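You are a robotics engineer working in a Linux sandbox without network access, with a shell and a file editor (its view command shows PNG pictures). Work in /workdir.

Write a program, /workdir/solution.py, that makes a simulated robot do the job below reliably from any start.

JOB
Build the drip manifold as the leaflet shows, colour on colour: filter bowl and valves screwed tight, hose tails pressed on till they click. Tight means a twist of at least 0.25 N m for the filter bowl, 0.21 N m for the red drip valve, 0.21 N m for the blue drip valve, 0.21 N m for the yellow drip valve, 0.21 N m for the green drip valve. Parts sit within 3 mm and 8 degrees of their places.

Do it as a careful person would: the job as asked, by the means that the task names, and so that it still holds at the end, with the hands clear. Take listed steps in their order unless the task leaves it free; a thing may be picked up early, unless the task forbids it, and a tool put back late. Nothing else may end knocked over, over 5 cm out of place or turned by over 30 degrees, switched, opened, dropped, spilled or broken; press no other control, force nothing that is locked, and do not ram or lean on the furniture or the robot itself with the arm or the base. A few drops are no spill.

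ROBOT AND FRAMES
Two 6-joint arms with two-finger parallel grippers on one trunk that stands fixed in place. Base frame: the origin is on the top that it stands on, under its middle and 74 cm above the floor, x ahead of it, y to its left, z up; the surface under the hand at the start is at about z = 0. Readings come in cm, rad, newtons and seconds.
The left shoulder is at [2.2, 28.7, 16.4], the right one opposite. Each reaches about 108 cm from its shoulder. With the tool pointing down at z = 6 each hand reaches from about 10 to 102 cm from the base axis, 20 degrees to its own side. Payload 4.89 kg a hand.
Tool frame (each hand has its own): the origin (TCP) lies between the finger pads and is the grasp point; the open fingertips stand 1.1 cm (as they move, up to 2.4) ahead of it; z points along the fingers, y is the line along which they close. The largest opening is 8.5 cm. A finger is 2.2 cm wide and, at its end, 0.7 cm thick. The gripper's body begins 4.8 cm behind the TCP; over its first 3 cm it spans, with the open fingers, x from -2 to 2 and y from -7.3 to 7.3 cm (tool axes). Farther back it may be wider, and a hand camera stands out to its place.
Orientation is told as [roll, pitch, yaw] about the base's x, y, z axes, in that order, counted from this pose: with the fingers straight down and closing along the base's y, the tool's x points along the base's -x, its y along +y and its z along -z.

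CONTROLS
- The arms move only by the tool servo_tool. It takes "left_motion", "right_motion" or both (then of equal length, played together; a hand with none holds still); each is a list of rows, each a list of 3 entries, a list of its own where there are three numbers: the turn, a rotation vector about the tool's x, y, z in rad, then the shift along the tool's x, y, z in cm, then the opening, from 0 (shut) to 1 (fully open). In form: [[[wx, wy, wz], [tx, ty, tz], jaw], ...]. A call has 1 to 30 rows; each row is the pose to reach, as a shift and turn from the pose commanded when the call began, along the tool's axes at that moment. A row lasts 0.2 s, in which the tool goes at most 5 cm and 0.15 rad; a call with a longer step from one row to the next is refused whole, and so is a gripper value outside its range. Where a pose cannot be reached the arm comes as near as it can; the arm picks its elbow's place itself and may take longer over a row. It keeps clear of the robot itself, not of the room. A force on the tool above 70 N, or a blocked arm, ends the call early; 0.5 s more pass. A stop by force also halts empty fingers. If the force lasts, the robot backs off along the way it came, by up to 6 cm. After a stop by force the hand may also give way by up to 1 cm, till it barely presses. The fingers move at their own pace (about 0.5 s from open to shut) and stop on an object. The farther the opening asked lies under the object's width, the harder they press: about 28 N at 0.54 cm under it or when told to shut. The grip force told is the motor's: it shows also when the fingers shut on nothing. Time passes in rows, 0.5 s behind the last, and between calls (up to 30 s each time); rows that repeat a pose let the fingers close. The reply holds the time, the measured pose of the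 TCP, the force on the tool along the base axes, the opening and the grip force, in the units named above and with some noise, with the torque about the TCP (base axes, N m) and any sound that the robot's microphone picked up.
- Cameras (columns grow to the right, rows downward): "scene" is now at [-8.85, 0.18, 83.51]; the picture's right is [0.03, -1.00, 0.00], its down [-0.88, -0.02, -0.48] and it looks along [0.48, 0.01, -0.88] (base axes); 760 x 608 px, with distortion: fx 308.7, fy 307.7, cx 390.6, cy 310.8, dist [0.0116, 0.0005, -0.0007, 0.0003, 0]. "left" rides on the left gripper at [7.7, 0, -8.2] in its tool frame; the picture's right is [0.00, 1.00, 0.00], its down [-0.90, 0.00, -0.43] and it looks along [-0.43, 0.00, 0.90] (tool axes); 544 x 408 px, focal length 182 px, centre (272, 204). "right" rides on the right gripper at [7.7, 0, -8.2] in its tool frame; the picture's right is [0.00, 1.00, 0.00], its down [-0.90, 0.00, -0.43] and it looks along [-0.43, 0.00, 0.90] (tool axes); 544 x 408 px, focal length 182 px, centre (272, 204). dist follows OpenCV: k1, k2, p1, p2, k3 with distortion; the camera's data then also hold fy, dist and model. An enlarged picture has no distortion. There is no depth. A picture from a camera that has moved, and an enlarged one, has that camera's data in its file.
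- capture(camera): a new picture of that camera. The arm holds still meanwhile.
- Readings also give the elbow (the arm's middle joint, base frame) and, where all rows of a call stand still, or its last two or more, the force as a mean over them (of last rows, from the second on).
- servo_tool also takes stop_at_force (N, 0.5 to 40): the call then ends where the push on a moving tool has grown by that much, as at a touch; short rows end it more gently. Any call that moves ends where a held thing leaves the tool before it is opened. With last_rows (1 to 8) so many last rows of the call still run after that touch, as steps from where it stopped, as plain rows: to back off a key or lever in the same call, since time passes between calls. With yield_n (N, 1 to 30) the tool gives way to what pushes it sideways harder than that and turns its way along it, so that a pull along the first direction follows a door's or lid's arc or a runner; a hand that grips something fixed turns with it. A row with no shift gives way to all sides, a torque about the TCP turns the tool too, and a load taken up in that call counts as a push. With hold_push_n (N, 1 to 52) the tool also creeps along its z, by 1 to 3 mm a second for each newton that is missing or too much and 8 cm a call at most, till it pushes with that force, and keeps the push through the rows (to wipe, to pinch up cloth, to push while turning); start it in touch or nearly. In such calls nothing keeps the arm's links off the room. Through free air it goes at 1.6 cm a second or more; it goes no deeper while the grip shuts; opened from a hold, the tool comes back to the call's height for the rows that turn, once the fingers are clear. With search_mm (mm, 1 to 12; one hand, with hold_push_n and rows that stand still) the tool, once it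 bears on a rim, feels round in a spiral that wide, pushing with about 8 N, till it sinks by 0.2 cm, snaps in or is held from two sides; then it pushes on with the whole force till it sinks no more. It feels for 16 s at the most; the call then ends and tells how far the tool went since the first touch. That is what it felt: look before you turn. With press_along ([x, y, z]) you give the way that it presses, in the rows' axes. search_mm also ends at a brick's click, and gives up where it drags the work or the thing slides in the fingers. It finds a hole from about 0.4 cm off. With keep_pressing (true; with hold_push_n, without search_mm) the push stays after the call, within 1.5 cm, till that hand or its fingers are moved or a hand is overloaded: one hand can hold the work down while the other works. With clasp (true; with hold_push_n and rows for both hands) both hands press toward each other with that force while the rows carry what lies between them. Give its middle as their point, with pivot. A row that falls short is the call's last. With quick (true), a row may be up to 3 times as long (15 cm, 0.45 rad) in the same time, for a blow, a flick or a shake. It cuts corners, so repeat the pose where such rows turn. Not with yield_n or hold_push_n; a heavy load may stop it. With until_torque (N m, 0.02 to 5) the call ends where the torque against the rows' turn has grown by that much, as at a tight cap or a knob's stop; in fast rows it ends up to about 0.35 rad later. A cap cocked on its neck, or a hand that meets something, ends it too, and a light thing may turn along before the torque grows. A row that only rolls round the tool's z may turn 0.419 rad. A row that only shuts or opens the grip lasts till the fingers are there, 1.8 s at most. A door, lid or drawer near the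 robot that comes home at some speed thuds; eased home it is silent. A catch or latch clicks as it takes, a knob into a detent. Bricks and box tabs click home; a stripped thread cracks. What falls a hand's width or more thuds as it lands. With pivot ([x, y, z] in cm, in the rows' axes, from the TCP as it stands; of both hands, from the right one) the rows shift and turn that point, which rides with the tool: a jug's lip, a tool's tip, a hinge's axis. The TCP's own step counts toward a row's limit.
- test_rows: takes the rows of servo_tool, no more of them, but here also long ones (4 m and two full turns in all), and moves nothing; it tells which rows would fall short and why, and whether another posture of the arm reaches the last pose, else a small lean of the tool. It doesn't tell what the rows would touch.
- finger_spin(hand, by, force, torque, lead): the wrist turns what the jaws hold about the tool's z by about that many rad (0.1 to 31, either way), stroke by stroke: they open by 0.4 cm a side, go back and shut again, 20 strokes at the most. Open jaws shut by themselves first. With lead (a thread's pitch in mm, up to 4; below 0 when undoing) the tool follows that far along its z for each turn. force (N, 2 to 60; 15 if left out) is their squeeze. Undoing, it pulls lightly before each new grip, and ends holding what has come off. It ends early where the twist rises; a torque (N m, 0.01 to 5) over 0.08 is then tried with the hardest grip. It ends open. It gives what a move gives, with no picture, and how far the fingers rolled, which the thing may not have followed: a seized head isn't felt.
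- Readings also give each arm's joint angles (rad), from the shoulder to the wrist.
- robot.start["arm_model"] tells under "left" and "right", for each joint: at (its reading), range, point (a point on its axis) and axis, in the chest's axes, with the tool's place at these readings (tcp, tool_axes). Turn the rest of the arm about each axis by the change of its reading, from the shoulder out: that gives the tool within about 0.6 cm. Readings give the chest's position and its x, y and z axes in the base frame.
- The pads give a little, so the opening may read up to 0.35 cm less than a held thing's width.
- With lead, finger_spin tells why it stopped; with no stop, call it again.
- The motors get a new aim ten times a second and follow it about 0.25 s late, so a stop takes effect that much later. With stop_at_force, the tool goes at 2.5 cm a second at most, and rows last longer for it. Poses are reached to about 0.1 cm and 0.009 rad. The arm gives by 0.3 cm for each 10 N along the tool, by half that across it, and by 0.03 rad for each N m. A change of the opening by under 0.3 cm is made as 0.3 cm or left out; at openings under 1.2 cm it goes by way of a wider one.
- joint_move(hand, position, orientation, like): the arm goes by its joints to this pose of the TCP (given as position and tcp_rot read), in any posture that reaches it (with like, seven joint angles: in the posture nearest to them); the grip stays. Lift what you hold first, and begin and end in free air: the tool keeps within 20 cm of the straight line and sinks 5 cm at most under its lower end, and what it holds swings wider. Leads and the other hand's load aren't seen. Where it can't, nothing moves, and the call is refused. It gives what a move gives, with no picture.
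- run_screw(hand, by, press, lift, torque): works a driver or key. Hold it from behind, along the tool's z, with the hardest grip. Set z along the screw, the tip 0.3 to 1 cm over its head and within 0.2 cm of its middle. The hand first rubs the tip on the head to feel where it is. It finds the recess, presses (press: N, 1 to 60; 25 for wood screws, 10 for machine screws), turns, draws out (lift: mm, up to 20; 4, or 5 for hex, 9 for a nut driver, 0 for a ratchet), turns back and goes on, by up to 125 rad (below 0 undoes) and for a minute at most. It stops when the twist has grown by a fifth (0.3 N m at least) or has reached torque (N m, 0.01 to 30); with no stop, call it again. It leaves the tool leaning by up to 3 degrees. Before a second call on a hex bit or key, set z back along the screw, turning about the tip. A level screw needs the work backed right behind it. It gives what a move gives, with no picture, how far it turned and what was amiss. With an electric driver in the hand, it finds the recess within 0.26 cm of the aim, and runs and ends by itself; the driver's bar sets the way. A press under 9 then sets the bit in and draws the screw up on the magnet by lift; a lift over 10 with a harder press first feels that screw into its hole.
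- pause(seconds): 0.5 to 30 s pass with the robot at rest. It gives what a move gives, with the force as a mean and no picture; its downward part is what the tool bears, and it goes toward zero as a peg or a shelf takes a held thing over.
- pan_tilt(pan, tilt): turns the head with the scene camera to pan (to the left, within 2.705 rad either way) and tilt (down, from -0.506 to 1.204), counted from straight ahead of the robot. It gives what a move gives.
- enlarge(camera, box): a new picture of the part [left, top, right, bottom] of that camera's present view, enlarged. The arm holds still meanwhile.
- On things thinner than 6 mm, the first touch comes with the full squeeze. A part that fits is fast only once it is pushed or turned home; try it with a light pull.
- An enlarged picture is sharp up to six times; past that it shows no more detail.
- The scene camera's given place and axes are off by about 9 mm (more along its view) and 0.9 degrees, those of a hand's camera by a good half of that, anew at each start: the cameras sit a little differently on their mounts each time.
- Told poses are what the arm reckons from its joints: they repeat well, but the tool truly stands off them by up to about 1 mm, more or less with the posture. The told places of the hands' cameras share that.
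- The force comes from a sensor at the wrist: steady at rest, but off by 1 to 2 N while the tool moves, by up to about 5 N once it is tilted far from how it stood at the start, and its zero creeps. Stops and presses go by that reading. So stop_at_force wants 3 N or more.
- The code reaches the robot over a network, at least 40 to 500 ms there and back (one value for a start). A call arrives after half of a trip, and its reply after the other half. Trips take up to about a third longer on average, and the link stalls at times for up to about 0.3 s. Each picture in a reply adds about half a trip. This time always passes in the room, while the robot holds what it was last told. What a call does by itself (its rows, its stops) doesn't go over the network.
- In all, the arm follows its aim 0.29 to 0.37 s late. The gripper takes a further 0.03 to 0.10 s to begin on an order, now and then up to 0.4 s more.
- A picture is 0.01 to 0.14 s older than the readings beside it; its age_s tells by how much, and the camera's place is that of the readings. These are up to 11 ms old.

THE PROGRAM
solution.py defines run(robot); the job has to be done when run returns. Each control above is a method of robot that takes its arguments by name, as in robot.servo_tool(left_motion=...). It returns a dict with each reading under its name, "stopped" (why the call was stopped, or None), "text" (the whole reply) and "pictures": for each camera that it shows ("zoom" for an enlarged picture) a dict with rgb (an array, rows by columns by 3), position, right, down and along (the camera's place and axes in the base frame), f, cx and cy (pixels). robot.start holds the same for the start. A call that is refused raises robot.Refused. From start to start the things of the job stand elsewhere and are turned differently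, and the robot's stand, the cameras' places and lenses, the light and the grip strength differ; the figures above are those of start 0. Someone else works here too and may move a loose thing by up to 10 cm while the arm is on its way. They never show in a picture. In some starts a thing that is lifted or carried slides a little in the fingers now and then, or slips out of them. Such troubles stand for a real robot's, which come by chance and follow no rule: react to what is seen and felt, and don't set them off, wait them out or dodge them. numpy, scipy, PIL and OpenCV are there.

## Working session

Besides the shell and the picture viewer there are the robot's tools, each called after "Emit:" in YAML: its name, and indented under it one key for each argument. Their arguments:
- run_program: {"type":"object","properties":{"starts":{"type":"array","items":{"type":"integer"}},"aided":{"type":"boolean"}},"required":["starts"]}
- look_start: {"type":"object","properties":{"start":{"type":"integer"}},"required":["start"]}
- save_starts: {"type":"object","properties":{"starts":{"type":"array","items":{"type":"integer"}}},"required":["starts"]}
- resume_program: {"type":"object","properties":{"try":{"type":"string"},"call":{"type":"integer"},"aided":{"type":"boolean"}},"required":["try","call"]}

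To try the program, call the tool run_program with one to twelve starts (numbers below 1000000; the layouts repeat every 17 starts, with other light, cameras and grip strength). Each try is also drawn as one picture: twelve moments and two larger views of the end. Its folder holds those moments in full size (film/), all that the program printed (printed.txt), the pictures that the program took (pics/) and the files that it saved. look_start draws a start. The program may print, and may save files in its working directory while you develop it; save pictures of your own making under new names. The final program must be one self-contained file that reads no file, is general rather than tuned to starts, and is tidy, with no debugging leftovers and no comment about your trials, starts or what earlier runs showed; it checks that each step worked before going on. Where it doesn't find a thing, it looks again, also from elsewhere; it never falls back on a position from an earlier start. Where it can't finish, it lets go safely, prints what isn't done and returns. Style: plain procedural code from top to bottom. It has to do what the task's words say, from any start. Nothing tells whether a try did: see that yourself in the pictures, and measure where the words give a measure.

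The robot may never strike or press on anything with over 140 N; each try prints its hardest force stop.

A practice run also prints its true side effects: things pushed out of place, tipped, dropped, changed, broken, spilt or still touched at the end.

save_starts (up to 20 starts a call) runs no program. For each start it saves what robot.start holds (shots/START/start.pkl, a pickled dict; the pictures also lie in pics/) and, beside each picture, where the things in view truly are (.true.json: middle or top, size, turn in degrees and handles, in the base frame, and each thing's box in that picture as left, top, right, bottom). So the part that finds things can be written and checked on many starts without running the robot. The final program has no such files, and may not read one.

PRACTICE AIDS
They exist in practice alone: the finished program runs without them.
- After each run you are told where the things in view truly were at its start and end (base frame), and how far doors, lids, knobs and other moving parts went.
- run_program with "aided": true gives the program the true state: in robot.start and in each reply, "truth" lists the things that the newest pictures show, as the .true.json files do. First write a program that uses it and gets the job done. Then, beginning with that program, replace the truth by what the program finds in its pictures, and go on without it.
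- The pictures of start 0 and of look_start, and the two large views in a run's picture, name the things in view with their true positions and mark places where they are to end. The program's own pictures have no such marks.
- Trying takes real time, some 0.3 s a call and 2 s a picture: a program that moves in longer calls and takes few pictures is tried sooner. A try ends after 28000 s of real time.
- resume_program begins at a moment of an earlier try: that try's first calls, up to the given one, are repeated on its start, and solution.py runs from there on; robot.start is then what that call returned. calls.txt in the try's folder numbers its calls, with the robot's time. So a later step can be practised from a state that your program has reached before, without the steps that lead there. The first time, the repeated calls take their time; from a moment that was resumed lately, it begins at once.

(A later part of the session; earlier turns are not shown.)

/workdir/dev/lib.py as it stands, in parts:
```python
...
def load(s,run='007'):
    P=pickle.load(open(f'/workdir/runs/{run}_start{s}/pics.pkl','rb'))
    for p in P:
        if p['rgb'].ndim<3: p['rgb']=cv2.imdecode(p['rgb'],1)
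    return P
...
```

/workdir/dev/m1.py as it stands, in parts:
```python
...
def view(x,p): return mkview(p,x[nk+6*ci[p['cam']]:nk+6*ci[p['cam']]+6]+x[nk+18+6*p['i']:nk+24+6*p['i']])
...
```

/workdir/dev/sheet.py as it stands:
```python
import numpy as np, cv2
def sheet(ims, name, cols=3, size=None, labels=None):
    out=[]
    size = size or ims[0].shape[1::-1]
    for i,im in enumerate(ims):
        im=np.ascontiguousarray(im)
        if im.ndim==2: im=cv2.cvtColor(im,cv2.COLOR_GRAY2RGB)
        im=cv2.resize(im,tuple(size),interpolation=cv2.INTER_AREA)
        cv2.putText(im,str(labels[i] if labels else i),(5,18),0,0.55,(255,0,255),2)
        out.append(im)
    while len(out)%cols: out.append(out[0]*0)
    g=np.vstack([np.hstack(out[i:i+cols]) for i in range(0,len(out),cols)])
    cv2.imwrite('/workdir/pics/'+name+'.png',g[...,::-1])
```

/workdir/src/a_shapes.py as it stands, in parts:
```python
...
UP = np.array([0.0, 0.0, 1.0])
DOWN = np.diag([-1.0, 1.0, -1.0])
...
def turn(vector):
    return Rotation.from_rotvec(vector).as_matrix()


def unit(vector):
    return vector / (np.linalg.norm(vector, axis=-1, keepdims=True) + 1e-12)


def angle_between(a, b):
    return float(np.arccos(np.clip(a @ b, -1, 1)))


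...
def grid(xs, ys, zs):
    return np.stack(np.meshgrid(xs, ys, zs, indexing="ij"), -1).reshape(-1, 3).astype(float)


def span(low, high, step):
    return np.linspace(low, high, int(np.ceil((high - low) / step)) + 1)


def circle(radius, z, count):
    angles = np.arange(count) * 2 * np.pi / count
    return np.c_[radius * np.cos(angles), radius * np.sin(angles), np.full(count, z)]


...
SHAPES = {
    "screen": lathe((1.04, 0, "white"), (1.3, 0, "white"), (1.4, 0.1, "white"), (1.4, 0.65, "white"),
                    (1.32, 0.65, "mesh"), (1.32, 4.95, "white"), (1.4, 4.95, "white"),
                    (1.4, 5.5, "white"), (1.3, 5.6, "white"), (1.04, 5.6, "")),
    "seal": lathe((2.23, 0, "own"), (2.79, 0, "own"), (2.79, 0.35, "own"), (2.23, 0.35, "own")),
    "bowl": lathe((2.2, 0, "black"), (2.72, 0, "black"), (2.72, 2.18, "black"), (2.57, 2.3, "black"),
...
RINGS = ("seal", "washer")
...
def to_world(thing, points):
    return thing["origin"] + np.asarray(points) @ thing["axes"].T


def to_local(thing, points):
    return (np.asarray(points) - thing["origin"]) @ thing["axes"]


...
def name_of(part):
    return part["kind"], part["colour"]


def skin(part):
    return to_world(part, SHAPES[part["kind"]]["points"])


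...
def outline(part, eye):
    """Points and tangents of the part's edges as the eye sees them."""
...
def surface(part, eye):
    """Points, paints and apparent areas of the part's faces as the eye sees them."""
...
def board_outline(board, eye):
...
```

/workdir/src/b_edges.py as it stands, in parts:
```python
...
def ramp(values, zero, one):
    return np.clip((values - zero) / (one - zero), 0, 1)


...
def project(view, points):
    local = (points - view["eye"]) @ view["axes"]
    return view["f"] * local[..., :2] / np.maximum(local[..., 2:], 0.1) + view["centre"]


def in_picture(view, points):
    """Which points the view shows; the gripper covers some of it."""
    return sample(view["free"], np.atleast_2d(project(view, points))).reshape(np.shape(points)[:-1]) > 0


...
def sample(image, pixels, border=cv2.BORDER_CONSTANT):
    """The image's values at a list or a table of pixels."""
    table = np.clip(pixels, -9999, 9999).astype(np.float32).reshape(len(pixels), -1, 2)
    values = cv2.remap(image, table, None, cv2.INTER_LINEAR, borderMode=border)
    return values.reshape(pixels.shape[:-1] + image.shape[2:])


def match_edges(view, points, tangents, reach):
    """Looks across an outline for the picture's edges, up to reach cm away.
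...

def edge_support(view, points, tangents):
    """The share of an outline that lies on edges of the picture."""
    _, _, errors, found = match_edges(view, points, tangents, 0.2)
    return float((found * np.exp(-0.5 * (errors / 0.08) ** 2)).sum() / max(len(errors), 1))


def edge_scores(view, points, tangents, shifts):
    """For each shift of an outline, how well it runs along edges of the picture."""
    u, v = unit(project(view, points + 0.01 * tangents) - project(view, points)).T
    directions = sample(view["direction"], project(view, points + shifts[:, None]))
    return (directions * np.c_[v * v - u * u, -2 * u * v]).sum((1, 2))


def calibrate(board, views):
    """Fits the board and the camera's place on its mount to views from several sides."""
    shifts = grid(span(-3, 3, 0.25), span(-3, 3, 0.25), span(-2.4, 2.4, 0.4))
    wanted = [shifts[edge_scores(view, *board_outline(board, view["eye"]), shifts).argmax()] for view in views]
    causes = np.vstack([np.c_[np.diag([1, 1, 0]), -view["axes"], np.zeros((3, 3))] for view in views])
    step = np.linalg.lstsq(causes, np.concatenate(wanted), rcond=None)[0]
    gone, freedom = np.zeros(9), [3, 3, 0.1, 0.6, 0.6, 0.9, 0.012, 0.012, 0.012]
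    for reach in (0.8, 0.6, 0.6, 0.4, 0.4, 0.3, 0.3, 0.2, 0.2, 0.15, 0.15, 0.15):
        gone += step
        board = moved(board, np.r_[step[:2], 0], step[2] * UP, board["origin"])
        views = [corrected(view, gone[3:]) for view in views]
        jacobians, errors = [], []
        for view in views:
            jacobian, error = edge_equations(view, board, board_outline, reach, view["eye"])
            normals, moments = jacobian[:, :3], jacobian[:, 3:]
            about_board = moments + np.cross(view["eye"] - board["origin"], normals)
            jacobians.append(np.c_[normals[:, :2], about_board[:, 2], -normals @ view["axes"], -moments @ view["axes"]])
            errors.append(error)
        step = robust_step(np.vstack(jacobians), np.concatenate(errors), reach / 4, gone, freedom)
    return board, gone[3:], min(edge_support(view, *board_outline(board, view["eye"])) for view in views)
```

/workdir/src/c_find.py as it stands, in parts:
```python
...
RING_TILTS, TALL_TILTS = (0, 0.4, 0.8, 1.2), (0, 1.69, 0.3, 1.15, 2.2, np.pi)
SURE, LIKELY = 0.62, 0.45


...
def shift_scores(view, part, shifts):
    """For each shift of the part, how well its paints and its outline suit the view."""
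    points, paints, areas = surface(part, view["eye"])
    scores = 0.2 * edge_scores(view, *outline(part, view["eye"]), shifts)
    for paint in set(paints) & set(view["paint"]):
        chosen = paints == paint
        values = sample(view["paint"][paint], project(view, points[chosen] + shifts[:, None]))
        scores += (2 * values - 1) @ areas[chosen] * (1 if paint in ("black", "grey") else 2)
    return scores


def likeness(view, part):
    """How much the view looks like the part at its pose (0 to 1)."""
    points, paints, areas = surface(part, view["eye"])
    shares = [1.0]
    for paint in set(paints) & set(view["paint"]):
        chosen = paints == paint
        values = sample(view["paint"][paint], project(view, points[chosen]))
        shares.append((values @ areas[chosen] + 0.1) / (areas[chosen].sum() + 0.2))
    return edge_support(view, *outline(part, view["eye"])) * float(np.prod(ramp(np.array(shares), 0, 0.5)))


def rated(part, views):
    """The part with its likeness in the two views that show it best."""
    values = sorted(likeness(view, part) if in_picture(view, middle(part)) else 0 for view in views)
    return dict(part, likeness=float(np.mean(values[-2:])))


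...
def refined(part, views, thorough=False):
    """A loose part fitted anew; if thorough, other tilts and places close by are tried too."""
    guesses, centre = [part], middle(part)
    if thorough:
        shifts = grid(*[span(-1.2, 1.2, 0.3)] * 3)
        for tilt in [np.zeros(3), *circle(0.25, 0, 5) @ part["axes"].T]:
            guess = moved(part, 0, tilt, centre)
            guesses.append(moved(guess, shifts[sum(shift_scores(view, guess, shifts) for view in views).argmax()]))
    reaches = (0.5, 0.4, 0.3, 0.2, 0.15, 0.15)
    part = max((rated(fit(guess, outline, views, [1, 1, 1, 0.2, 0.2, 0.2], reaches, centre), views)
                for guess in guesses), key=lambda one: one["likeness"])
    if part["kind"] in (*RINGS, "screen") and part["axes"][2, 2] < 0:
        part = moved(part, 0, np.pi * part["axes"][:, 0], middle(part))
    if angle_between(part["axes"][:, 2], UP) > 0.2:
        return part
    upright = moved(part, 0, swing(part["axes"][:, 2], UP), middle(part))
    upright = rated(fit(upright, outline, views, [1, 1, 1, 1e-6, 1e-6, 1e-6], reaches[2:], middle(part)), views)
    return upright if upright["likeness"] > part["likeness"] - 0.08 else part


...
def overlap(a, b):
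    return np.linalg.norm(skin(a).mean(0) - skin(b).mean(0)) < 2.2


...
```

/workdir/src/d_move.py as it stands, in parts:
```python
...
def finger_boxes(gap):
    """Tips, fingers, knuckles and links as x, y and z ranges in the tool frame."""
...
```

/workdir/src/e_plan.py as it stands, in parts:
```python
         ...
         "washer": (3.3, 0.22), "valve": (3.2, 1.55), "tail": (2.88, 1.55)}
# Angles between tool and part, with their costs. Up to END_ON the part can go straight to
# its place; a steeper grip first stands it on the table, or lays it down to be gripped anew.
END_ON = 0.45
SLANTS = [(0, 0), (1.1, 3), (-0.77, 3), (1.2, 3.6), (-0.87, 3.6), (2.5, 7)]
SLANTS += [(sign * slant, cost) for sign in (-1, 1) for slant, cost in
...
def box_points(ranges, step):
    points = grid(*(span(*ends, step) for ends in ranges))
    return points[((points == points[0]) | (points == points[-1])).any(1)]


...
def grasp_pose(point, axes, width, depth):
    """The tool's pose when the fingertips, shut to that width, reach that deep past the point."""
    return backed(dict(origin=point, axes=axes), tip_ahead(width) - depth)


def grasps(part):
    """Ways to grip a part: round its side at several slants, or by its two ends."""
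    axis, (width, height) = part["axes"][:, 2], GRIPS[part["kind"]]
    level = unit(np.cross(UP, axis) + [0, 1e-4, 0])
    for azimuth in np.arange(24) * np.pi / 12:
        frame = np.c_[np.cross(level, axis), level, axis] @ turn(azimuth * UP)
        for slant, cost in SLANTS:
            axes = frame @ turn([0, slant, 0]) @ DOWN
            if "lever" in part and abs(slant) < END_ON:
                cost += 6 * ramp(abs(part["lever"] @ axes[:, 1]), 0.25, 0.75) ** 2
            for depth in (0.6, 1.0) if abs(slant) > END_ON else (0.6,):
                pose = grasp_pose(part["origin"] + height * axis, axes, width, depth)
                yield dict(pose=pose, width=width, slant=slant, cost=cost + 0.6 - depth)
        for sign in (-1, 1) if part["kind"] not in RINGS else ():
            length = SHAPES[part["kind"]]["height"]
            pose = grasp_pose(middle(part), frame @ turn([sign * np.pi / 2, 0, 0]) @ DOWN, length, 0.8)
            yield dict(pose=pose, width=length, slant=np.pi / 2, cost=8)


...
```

View /workdir/pics/a.png

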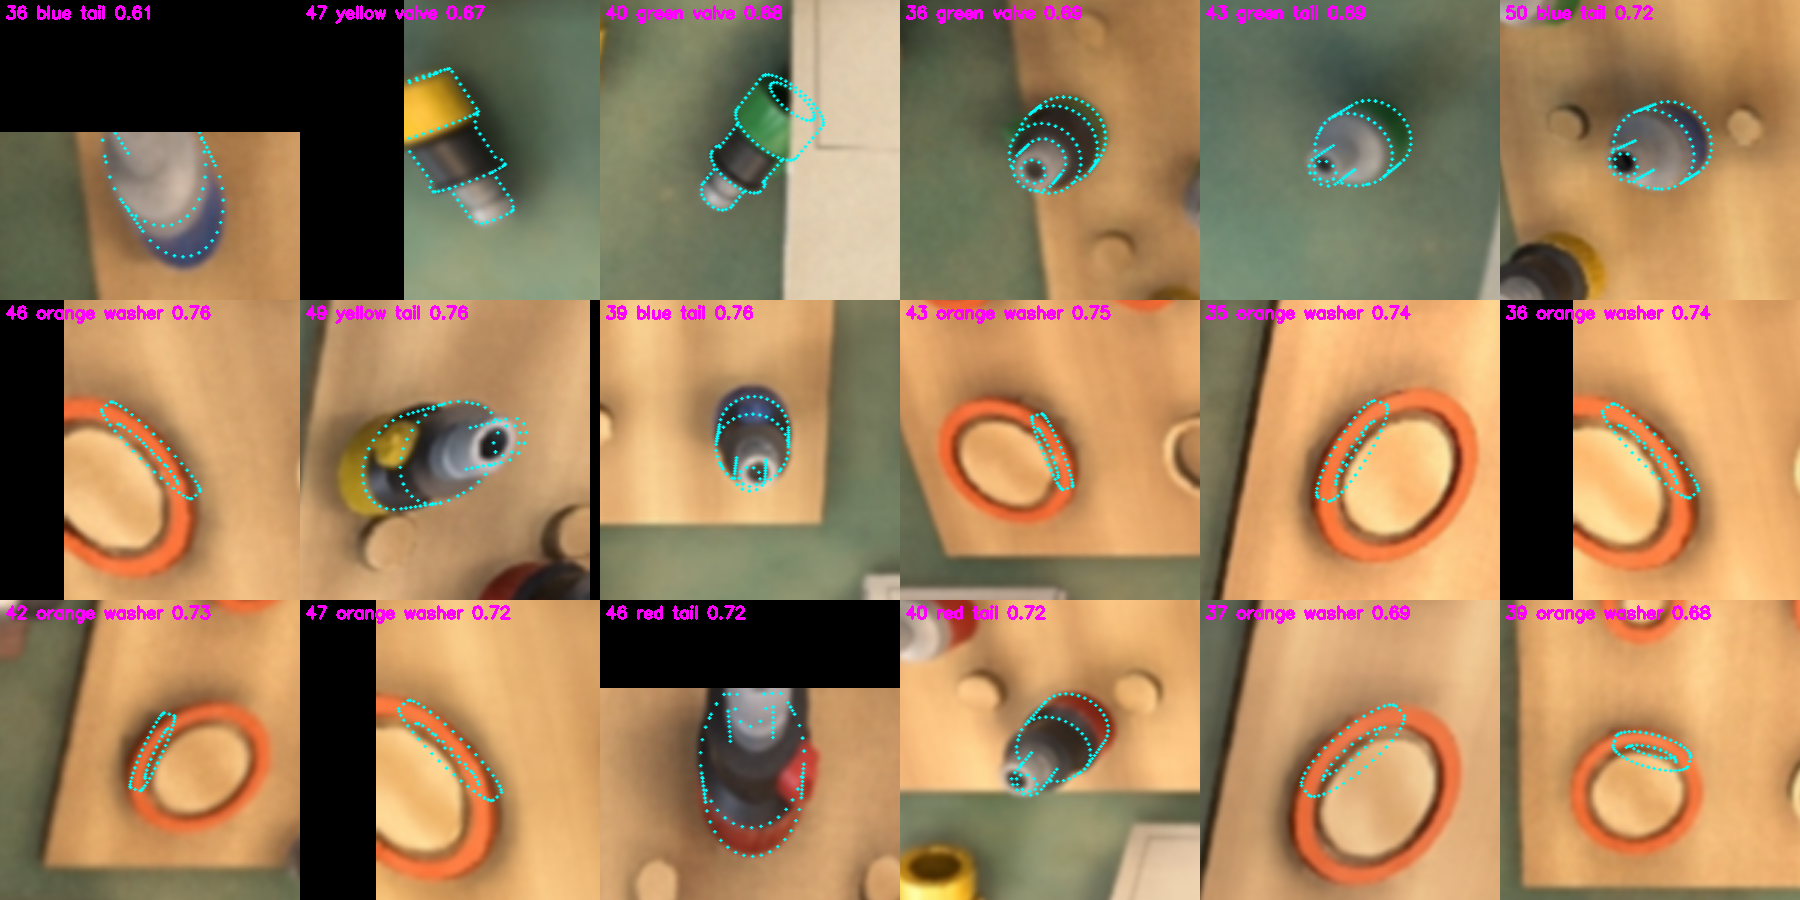

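```bash
cd /workdir && python3 - <<'E'
p='src/b_edges.py'; s=open(p).read()
a=s.index('def edge_support'); b=s.index('def calibrate')
s=s[:a]+'''def alignments(view, points, tangents, shifts):
    """For each shift and each point of an outline, how well it runs along an edge of the picture."""
    u, v = unit(project(view, points + 0.01 * tangents) - project(view, points)).T
    directions = sample(view["direction"], project(view, points + shifts[:, None]))
    return (directions * np.c_[v * v - u * u, -2 * u * v]).sum(2)


def edge_support(view, points, tangents):
    """The share of an outline, as far as it is in view, that lies on edges of the picture."""
    if not len(points) or in_picture(view, points).sum() < 10:
        return 0.0
    aligned = alignments(view, points, tangents, np.zeros((1, 3)))[0, in_picture(view, points)]
    points, _, errors, found = match_edges(view, points, tangents, 0.2)
    tolerances = np.hypot(0.06, 1.5 * np.linalg.norm(points - view["eye"], axis=1) / view["f"])
    return float(np.mean(found * np.exp(-0.5 * (errors / tolerances) ** 2) * ramp(aligned, -0.2, 0.4)))


'''+s[b:]
s=s.replace('edge_scores(view, *board_outline(board, view["eye"]), shifts).argmax()','alignments(view, *board_outline(board, view["eye"]), shifts).sum(1).argmax()')
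open(p,'w').write(s)
p='src/c_find.py'; s=open(p).read()
s=s.replace('0.2 * edge_scores(view, *outline(part, view["eye"]), shifts)','0.2 * alignments(view, *outline(part, view["eye"]), shifts).sum(1)')
a=s.index('def likeness'); b=s.index('def rated')
s=s[:a]+'''def likeness(view, part):
    """How much the view looks like the part at its pose (0 to 1)."""
    points, paints, areas = surface(part, view["eye"])
    result = edge_support(view, *outline(part, view["eye"]))
    for paint in set(paints) & set(view["paint"]):
        chosen = paints == paint
        shown = areas[chosen] * in_picture(view, points[chosen])
        share = (sample(view["paint"][paint], project(view, points[chosen])) @ shown + 0.15) / (shown.sum() + 0.2)
        result *= float(ramp(share, *PAINT_SHARES.get(paint, (0.05, 0.4))))
    return result


'''+s[b:]
s=s.replace('SURE, LIKELY = 0.62, 0.45\n','''# The shares of a face that must show its paint for no likeness and for full likeness.
PAINT_SHARES = {"grey": (0.2, 0.85), "orange": (0.05, 0.6), "white": (0.05, 0.5)}
SURE, LIKELY = 0.7, 0.5
''')
s=s.replace('skin(b).mean(0)) < 2.2','skin(b).mean(0)) < 0.6 + max(SHAPES[one["kind"]]["radius"] for one in (a, b))')
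s=s.replace('if angle_between(part["axes"][:, 2], UP) > 0.2:','if angle_between(part["axes"][:, 2], UP) > 0.3:')
open(p,'w').write(s)
p='src/e_plan.py'; s=open(p).read()
s=s.replace('SLANTS = [(0, 0), (1.1, 3), (-0.77, 3), (1.2, 3.6), (-0.87, 3.6), (2.5, 7)]','SLANTS = [(0, 0), (0.97, 2.8), (1.1, 3), (-0.77, 3), (1.2, 4.4), (-0.87, 4.4), (-1.0, 6), (-1.17, 6), (2.5, 7)]')
s=s.replace('''        for sign in (-1, 1) if part["kind"] not in RINGS else ():''','''            if part["kind"] in NECKS and abs(slant) > END_ON:
                neck_width, neck_height = NECKS[part["kind"]]
                pose = grasp_pose(part["origin"] + neck_height * axis, axes, neck_width, 0.1)
                yield dict(pose=pose, width=neck_width, slant=None, cost=9)
        for sign in (-1, 1) if part["kind"] not in RINGS else ():''')
s=s.replace('slant=np.pi / 2, cost=8','slant=None, cost=8')
s=s.replace('# Angles between tool','NECKS = {"valve": (2.7, 3.6), "tail": (2.7, 2.7)}\n# Angles between tool')
open(p,'w').write(s)
E
rm dev/w10.pkl; python3 dev/t9.py
```

```text
34 14 ['L0', 'L-3', 'L3']
34 0 6 rv 1.10/0.59/c4.1 ->(53,-48,t0.17) 0.00/0.00/c0.0 | gt -0.77/0.85/c4.7 ->(56,-30,t0.17) 0.00/0.00/c0.0 | bt -1.57/0.03/c5.8 ->(53,-48,t1.57) 1.10/0.47/c4.2 ->(53,-48,t0.17) 0.00/0.00/c0.0
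35 16 [(('washer', 'orange'), np.float64(0.32), 0), 'L0']
35 1 6 gv 1.20/0.49/c5.3 ->(59,-24,t0.28) 0.00/0.00/c0.0 | yv -1.69/0.01/c5.8 ->(53,-48,t1.57) 1.10/0.47/c3.8 ->(53,-48,t0.17) 0.00/0.00/c0.0 | rv 1.10/0.59/c4.0 ->(53,-39,t0.17) 0.00/0.00/c0.0
36 35 ['L-10', (('valve', 'yellow'), np.float64(0.35), 0), 'L-10', 'L5', 'L-10', (('tail', 'green'), np.float64(0.3), 0), (('tail', 'yellow'), np.float64(0.37), 0), (('tail', 'blue'), np.float64(0.32), 0), (('tail', 'red'), np.float64(0.34), 5)]
36 2 2 
37 14 [(('valve', 'yellow'), np.float64(0.34), 0), 'L5', 'L5', (('valve', 'red'), np.float64(0.23), -5), (('tail', 'blue'), np.float64(0.3), 0)]
37 3 4 gv -0.77/0.88/c4.8 ->(59,-15,t0.17) 0.00/0.00/c0.0 | rv 1.10/0.49/c3.9 ->(59,-24,t0.17) 0.00/0.00/c0.0
39 16 ['L0', 'L5']
39 5 7 gv -0.77/0.78/c4.2 ->(59,-18,t0.17) 0.00/0.00/c0.0 | yv -1.69/0.00/c5.8 ->(53,-39,t1.57) 1.10/0.47/c3.8 ->(53,-39,t0.17) 0.00/0.00/c0.0 | gt -1.57/0.08/c5.9 ->(50,-39,t1.57) 1.10/0.47/c4.2 ->(53,-39,t0.17) 0.00/0.00/c0.0
40 17 ['L0', 'L-5']
40 6 5 gv FAIL there is no room to grip it | yv -0.77/0.94/c4.5 ->(59,-21,t0.17) 0.00/0.00/c0.0 | bt -1.57/0.03/c5.8 ->(50,-39,t1.57) 1.10/0.47/c4.2 ->(50,-39,t0.17) 0.00/0.00/c0.0
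42 15 [(('washer', 'orange'), np.float64(0.33), 0), 'L2', 'L0', 'L2']
42 8 7 yv 1.69/0.02/c5.8 ->(56,-36,t1.57) 1.10/0.47/c3.6 ->(56,-36,t0.17) 0.00/0.00/c0.0 | gt -1.57/0.01/c5.7 ->(50,-39,t1.57) 1.10/0.47/c4.2 ->(53,-39,t0.17) 0.00/0.00/c0.0 | bt -0.77/0.80/c4.6 ->(62,-24,t0.17) 0.00/0.00/c0.0
43 12 [(('washer', 'orange'), np.float64(0.58), 0), 'L-3', 'L2', 'L4', 'L-4']
43 9 2 
46 14 ['L-2', 'L4']Traceback (most recent call last):
  File "/workdir/dev/t9.py", line 30, in <module>
    g=plan_grasp(p); txt+=f" {g['slant']:.2f}/{np.linalg.norm(attitude(g['pose'])[0]):.2f}/c{g['cost']:.1f}"
                             ^^^^^^^^^^^^^^^^
TypeError: unsupported format string passed to NoneType.__format__
```

View /workdir/pics/a.png

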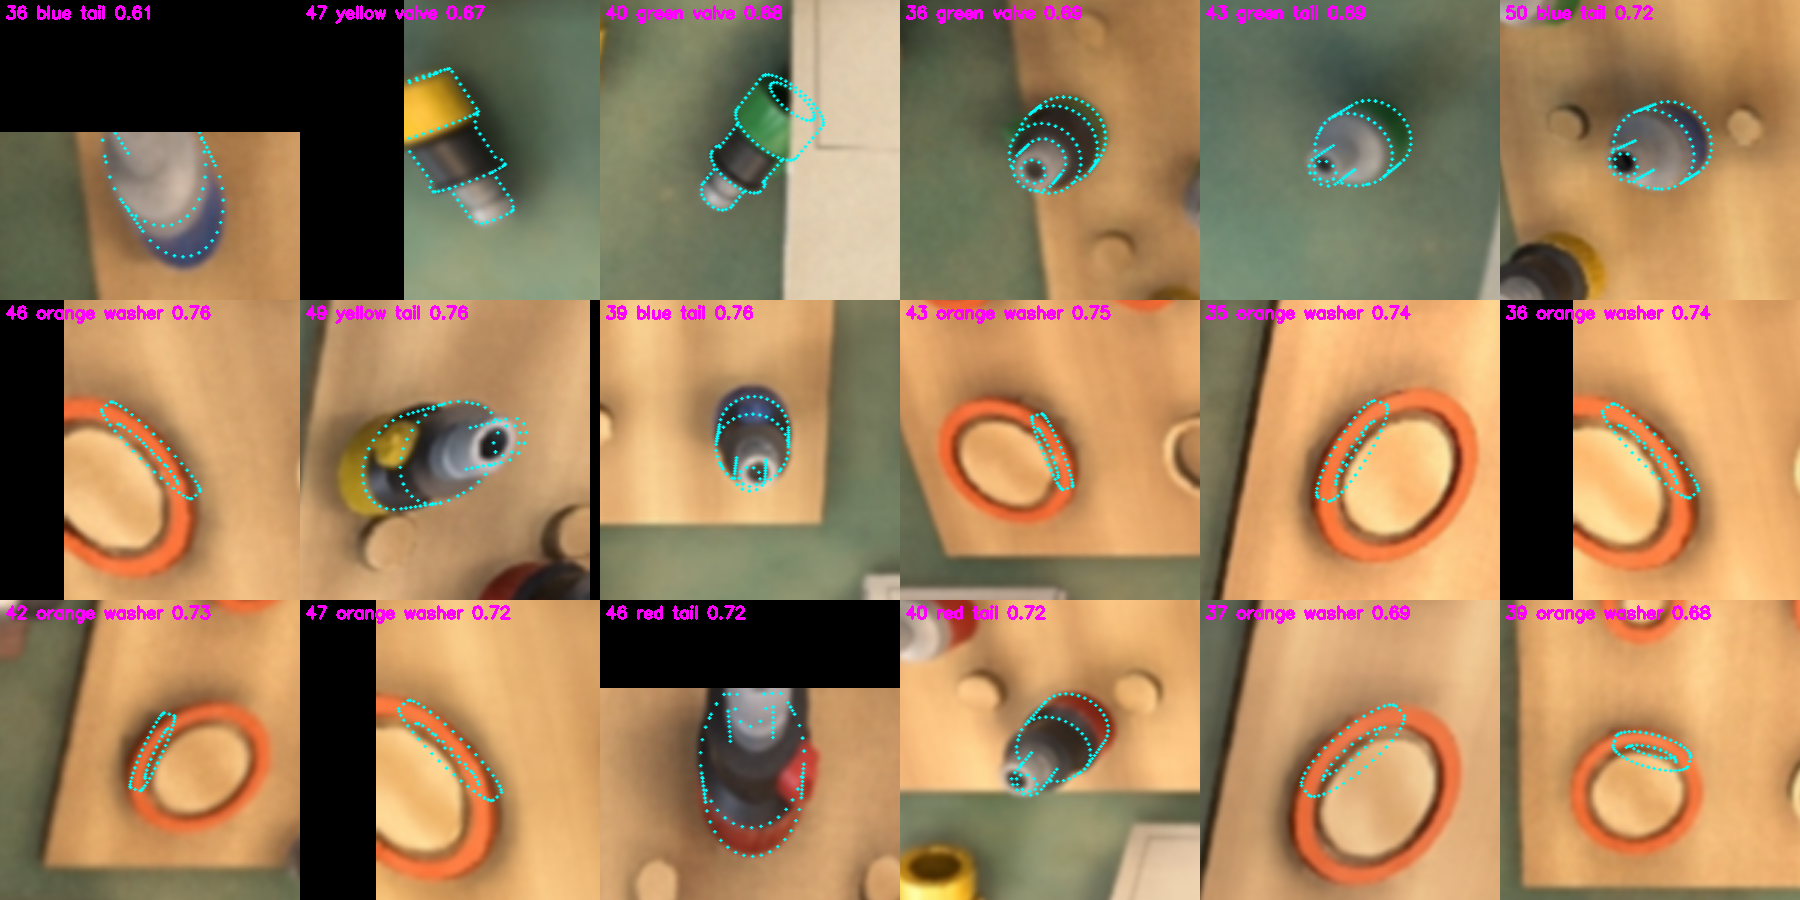

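```bash
cd /workdir && sed -i "s/{g\['slant'\]:.2f}/{g['slant']}w{g['width']}/" dev/t9.py && cat > dev/t8.py <<'E'
from lib import *
from scipy.spatial import cKDTree
W=pickle.load(open('dev/w10.pkl','rb')); b,l,L,_=W[40]; p=[p for p in L if name_of(p)==('valve','green')][0]
ys=span(-21,21,0.3); tent=grid(np.r_[span(0,14.85,0.15),span(14.85,19.3,0.05)],ys,[0]); tent[:,2]=np.interp(tent[:,0],(0,14.85,19.3),(0,25.75,0)); T=cKDTree(to_world(l,tent)); O=cKDTree(np.vstack([skin(o) for o in L if o is not p]))
axis=p['axes'][:,2]; level=unit(np.cross(UP,axis)); R=[]
for w,h in ((3.2,1.55),(3.2,2.3),(2.7,3.6),(2.7,4.4),(1.6,5.2)):
  G=np.vstack([box_points(r,0.6) for r in finger_boxes(w+1.0)]+[box_points(r,1) for r in [((-2, 2), (-7.2, 7.2), (-10.5, -7)),((-5.7, -3), (-1.8, 1.8), (-12.5, -8)), ((3, 10.8), (-2.6, 2.6), (-12.2, -7.8))]]+[circle(3.9,z,24) for z in range(-25,-6)])
  for az in np.radians(np.arange(0,360,7.5)):
    fr=np.c_[np.cross(level,axis),level,axis]@turn(az*UP)
    for sl in np.arange(-2.2,2.2,0.1):
        ax=fr@turn([0,sl,0])@DOWN
        if ax[2,2]>-0.45: continue
        for d in (0.6,0.3,0):
            g=grasp_pose(p['origin']+h*axis,ax,w,d); X=to_world(g,G)
            if X[:,2].min()>0.1 and X[G[:,2]<-7,2].min()>1.5: R.append((round(T.query(X)[0].min(),2),round(O.query(X)[0].min(),2),w,h,round(np.degrees(az)),round(sl,1),d,round(to_local(l,X)[:,1].max(),1))); break
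for h in (1.55,2.3,3.6,4.4,5.2):
    for r in sorted([r for r in R if r[3]==h],reverse=True)[:4]: print(*r)
    print('   outside:',*min([r for r in R if r[3]==h],key=lambda r:r[-1]))
E
python3 dev/t8.py
```

```text
2.63 0.51 3.2 1.55 202 1.2 0 -19.2
2.63 0.51 3.2 1.55 22 -1.2 0 -19.2
2.57 0.82 3.2 1.55 195 1.1 0.3 -18.4
2.3 0.6 3.2 1.55 195 1.0 0 -18.9
   outside: 1.79 0.18 3.2 1.55 15 -0.8 0 -19.4
2.44 1.13 3.2 2.3 195 1.2 0.3 -18.5
2.3 1.05 3.2 2.3 195 1.1 0 -19.0
2.21 0.8 3.2 2.3 202 1.3 0 -19.3
2.21 0.8 3.2 2.3 22 -1.3 0 -19.3
   outside: 1.86 0.68 3.2 2.3 15 -0.9 0 -19.7
2.45 1.43 2.7 3.6 195 1.3 0 -19.1
2.28 0.93 2.7 3.6 202 1.4 0 -19.6
2.28 0.93 2.7 3.6 22 -1.4 0 -19.6
2.19 1.42 2.7 3.6 195 1.2 0 -19.4
   outside: 0.91 1.61 2.7 3.6 7 -0.7 0 -20.1
2.31 1.52 2.7 4.4 195 1.4 0 -19.1
2.21 1.49 2.7 4.4 195 1.3 0 -19.5
2.0 1.43 2.7 4.4 195 1.2 0 -19.9
2.0 1.43 2.7 4.4 15 -1.2 0 -19.9
   outside: 0.92 1.67 2.7 4.4 7 -0.8 0 -20.3
2.6 1.26 1.6 5.2 202 1.5 0 -20.2
2.6 1.26 1.6 5.2 22 -1.5 0 -20.2
2.23 2.06 1.6 5.2 195 1.4 0 -19.6
1.99 2.06 1.6 5.2 195 1.3 0 -20.0
   outside: 0.94 2.38 1.6 5.2 7 -0.9 0 -20.5
```

```bash
cd /workdir && wc -l src/*.py dev/*.py && cat src/a_shapes.py
```

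```text
   243 src/a_shapes.py
   174 src/b_edges.py
   208 src/c_find.py
   196 src/d_move.py
   234 src/e_plan.py
   410 src/f_job.py
    65 dev/base.py
    33 dev/debug.py
    26 dev/e1.py
    40 dev/e2.py
    98 dev/e3.py
    33 dev/e4.py
    80 dev/e5.py
    22 dev/e6.py
    26 dev/lib.py
    52 dev/m1.py
    38 dev/m2.py
    86 dev/meas.py
    13 dev/sheet.py
     9 dev/t0.py
    38 dev/t1.py
    18 dev/t10.py
    18 dev/t11.py
    23 dev/t12.py
     6 dev/t2.py
    17 dev/t3.py
    11 dev/t4.py
     7 dev/t5.py
    11 dev/t6.py
     6 dev/t7.py
    18 dev/t8.py
    41 dev/t9.py
     7 dev/v7.py
     3 dev/v9.py
  2310 total
"""Builds the drip manifold: screen, seal, bowl, washers, valves, hose tails.

Lengths are in cm, angles in rad. Every part is a solid of revolution whose pose is
found by fitting its outline and its colours to the pictures of the hand cameras.
"""
from types import SimpleNamespace

import cv2
import numpy as np
from scipy.spatial.transform import Rotation

# ---------------------------------------------------------------- geometry

UP = np.array([0.0, 0.0, 1.0])
DOWN = np.diag([-1.0, 1.0, -1.0])
COLOURS = ("green", "yellow", "blue", "red")


def turn(vector):
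    return Rotation.from_rotvec(vector).as_matrix()


def unit(vector):
    return vector / (np.linalg.norm(vector, axis=-1, keepdims=True) + 1e-12)


def angle_between(a, b):
    return float(np.arccos(np.clip(a @ b, -1, 1)))


def swing(a, b):
    """Rotation vector of the shortest turn from direction a to direction b."""
    return unit(np.cross(a, b) + [1e-9, 0, 0]) * angle_between(a, b)


def grid(xs, ys, zs):
    return np.stack(np.meshgrid(xs, ys, zs, indexing="ij"), -1).reshape(-1, 3).astype(float)


def span(low, high, step):
    return np.linspace(low, high, int(np.ceil((high - low) / step)) + 1)


def circle(radius, z, count):
    angles = np.arange(count) * 2 * np.pi / count
    return np.c_[radius * np.cos(angles), radius * np.sin(angles), np.full(count, z)]


def lathe(*corners):
    """Solid of revolution from its section: (radius, height, paint up to the next corner)."""
    profile = np.array([c[:2] for c in corners], float)
    paints = [c[2] for c in corners]
    sides = np.roll(profile, -1, 0) - profile
    lengths = np.hypot(*sides.T)
    normals = np.c_[sides[:, 1], -sides[:, 0]] / lengths[:, None]
    points, facing, areas, point_paints = [], [], [], []
    for corner, side, length, normal, paint in zip(profile, sides, lengths, normals, paints):
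        rings = int(np.ceil(length / 0.5))
        for share in (np.arange(rings) + 0.5) / rings:
            radius, z = corner + share * side
            count = max(4, int(14 * radius))
            points.append(circle(radius, z, count))
            facing.append(circle(normal[0], normal[1], count))
            areas += [2 * np.pi * radius * length / rings / count] * count
            point_paints += [paint] * count
    section = np.zeros((1000, 400), np.uint8)
    cv2.fillPoly(section, [np.int32(np.round(100 * profile + [0, 100]))], 1)
    return dict(profile=profile, paints=paints, sides=sides, lengths=lengths, normals=normals,
                points=np.vstack(points), facing=np.vstack(facing), areas=np.array(areas),
                point_paints=np.array(point_paints), radius=profile[:, 0].max(),
                height=profile[:, 1].max(), section=cv2.erode(section, np.ones((3, 3), np.uint8)))


# The paint "own" stands for the colour of the part; "" is a face of no certain look.
SHAPES = {
    "screen": lathe((1.04, 0, "white"), (1.3, 0, "white"), (1.4, 0.1, "white"), (1.4, 0.65, "white"),
                    (1.32, 0.65, "mesh"), (1.32, 4.95, "white"), (1.4, 4.95, "white"),
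                    (1.4, 5.5, "white"), (1.3, 5.6, "white"), (1.04, 5.6, "")),
    "seal": lathe((2.23, 0, "own"), (2.79, 0, "own"), (2.79, 0.35, "own"), (2.23, 0.35, "own")),
    "bowl": lathe((2.2, 0, "black"), (2.72, 0, "black"), (2.72, 2.18, "black"), (2.57, 2.3, "black"),
                  (2.56, 5.67, "black"), (2.42, 6.32, "black"), (1.5, 6.8, "black"), (0, 6.8, ""),
                  (0, 6.3, "black"), (2.2, 5.7, "black")),
    "washer": lathe((1.1, 0, "own"), (1.65, 0, "own"), (1.65, 0.36, "own"), (1.1, 0.36, "own")),
    "valve": lathe((1.13, 0, "own"), (1.6, 0, "own"), (1.6, 1.8, "black"), (1.2, 2.22, "black"),
                   (1.19, 3.77, "black"), (1.35, 3.84, "black"), (1.35, 4.01, "black"),
                   (0.8, 4.01, "grey"), (0.8, 5.56, "grey"), (0.65, 5.8, "grey"), (0.44, 5.8, ""),
                   (0.44, 1.6, ""), (1.13, 1.6, "")),
    "tail": lathe((0.85, 0, "own"), (1.44, 0, "own"), (1.44, 2.15, "grey"), (1.29, 2.77, "grey"),
                  (0.57, 3.17, "grey"), (0.57, 5.0, "grey"), (0.39, 5.0, ""), (0.39, 2.2, ""),
                  (0.85, 2.2, "")),
    "port": lathe((0, 5.8, ""), (1.6, 5.8, ""), (1.6, 6.24, "own"), (1.05, 6.24, "grey"),
                  (1.05, 7.53, "grey"), (0.91, 7.88, "grey"), (0, 7.88, "")),
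    "head": lathe((1.43, 5.5, ""), (2.7, 5.5, ""), (2.7, 6.2, ""), (2.1, 6.2, "grey"),
                  (2.1, 7.52, "grey"), (2.05, 7.64, "grey"), (1.55, 7.64, "grey"), (1.43, 7.49, "")),
    "gauge": lathe((0, 7.22, ""), (1.72, 7.22, ""), (1.72, 7.23, "white"), (0, 7.23, "")),
}
RINGS = ("seal", "washer")
LEVER_Z = 3.0

# The board, in its own frame: the origin is on the table under its middle.
BOARD_HALF = (8.0, 13.5)
BOARD_TOP, PIPE_TOP = 2.12, 5.6
PORTS = [np.array([-3.39, y, 0.0]) for y in (-9.9, -3.3, 3.3, 9.9)]
HEAD = np.array([4.61, 6.6, 0.0])
GAUGE = np.array([4.61, -5.5, 0.0])
PATCH_X, PATCH_HALF = (-7.8, -6.38), 2.41
# The leaflet, in its own frame: the origin is the middle of its lower edge.
LEAFLET_HALF, LEAFLET_DEPTH, LEAFLET_FOOT = 21.0, 19.3, 0.45
LEAFLET_RISE = np.array([14.85, 0.0, 25.75])


def solid(kind, colour, origin, axes):
    return dict(kind=kind, colour=colour, origin=np.array(origin, float), axes=axes)


def to_world(thing, points):
    return thing["origin"] + np.asarray(points) @ thing["axes"].T


def to_local(thing, points):
    return (np.asarray(points) - thing["origin"]) @ thing["axes"]


def compose(frame, thing):
    """A thing given in the frame, told in the base frame."""
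    return dict(thing, origin=to_world(frame, thing["origin"]), axes=frame["axes"] @ thing["axes"])


def relative(frame, thing):
    """A thing given in the base frame, told in the frame."""
    return dict(thing, origin=to_local(frame, thing["origin"]), axes=frame["axes"].T @ thing["axes"])


def name_of(part):
    return part["kind"], part["colour"]


def skin(part):
    return to_world(part, SHAPES[part["kind"]]["points"])


def middle(part):
    return to_world(part, UP * SHAPES[part["kind"]]["height"] / 2)


def moved(thing, shift, rotation=np.zeros(3), pivot=np.zeros(3)):
    matrix = turn(rotation)
    return dict(thing, origin=pivot + shift + matrix @ (thing["origin"] - pivot), axes=matrix @ thing["axes"])


def inside(part, points):
    """Which points lie in the material of the part."""
    local = to_local(part, points)
    rows = np.clip(np.round(100 * local[..., 2] + 100), 0, 999).astype(int)
    columns = np.clip(np.round(100 * np.hypot(local[..., 0], local[..., 1])), 0, 399).astype(int)
    return SHAPES[part["kind"]]["section"][rows, columns] > 0


def hidden(points, eye, parts):
    """Which points the parts hide from the eye."""
    steps = 0.1 + 0.06 * np.arange(36) + 0.006 * np.arange(36) ** 2
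    rays = points[:, None] + unit(eye - points)[:, None] * steps[:, None]
    covered = np.zeros(len(points), bool)
    for part in parts:
        covered |= inside(part, rays).any(1)
    return covered


def outline(part, eye):
    """Points and tangents of the part's edges as the eye sees them."""
    shape = SHAPES[part["kind"]]
    local_eye = to_local(part, eye)
    distance, bearing = np.hypot(*local_eye[:2]) + 1e-9, np.arctan2(local_eye[1], local_eye[0])
    points, tangents = [np.zeros((0, 3))], [np.zeros((0, 3))]
    for i, (radius, z) in enumerate(shape["profile"]):
        paints, side, normal = [shape["paints"][i - 1], shape["paints"][i]], shape["sides"][i], shape["normals"][i]
        if radius > 0 and any(paints):
            ring = circle(1, 0, int(24 * radius))
            sight = np.c_[ring @ local_eye - radius, np.full(len(ring), local_eye[2] - z)]
            facing = sight @ shape["normals"][[i - 1, i]].T / np.linalg.norm(local_eye)
            rim = (facing.prod(1) < 0) & (shape["normals"][i - 1] @ side < 0)
            seam = (facing * shape["lengths"][[i - 1, i]] > 0.07).all(1) & (paints[0] != paints[1])
            points.append(ring[rim | seam] * radius + z * UP)
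            tangents.append(np.cross(UP, ring[rim | seam]))
        if paints[1] and normal[0] > 0.01:
            cosine = (normal @ (radius, z) - normal[1] * local_eye[2]) / (normal[0] * distance)
            count = int(shape["lengths"][i] / 0.25) if abs(cosine) < 1 else 0
            for sign in (-1, 1) if count else ():
                angle = bearing + sign * np.arccos(cosine)
                plane = np.array([[np.cos(angle), np.sin(angle), 0], UP])
                points.append(((radius, z) + np.outer((np.arange(count) + 0.5) / count, side)) @ plane)
                tangents.append(np.tile(unit(side) @ plane, (count, 1)))
    points, tangents = to_world(part, np.vstack(points)), np.vstack(tangents) @ part["axes"].T
    seen = ~hidden(points, eye, [part, *part.get("beside", [])])
    return points[seen], tangents[seen]


def surface(part, eye):
    """Points, paints and apparent areas of the part's faces as the eye sees them."""
    shape = SHAPES[part["kind"]]
    points = skin(part)
    cosines = (shape["facing"] @ part["axes"].T * unit(eye - points)).sum(1)
    seen = np.flatnonzero((cosines > 0.1) & (shape["point_paints"] != ""))
    seen = seen[~hidden(points[seen], eye, [part, *part.get("beside", [])])]
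    paints = np.where(shape["point_paints"] == "own", str(part["colour"]), shape["point_paints"])
    return points[seen], paints[seen], (shape["areas"] * cosines)[seen]


def polyline(thing, corners, step):
    """Points and tangents along straight edges given in the thing's frame."""
    corners = to_world(thing, corners)
    points, tangents = [], []
    for a, b in zip(corners[:-1], corners[1:]):
        count = int(np.linalg.norm(b - a) / step)
        points += [a + (b - a) * (k + 0.5) / count for k in range(count)]
        tangents += [unit(b - a)] * count
    return np.array(points), np.array(tangents)


def fittings(board):
    """The ports, the filter head and the gauge of the board, and the parts mounted so far."""
    places = [("port", colour, port) for colour, port in zip(board["colours"], PORTS)]
    places += [("head", None, HEAD), ("gauge", None, GAUGE), *board["mounted"]]
    return [solid(kind, colour, to_world(board, place), board["axes"]) for kind, colour, place in places]


def board_outline(board, eye):
    solids = fittings(board)
    pieces = [outline(one, eye) for one in solids]
    for port in PORTS:
        corners = [(PATCH_X[i], port[1] + j * PATCH_HALF, BOARD_TOP)
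                   for i, j in ((0, -1), (0, 1), (1, 1), (1, -1), (0, -1))]
        pieces.append(polyline(board, corners, 0.45))
    points, tangents = (np.vstack(column) for column in zip(*pieces))
    seen = ~hidden(points, eye, solids)
    return points[seen], tangents[seen]


def leaflet_outline(leaflet, eye):
    side = np.array([0, LEAFLET_HALF, 0])
    return polyline(leaflet, [side + 0.6 * LEAFLET_RISE, side, -side, -side + 0.6 * LEAFLET_RISE], 0.5)
```

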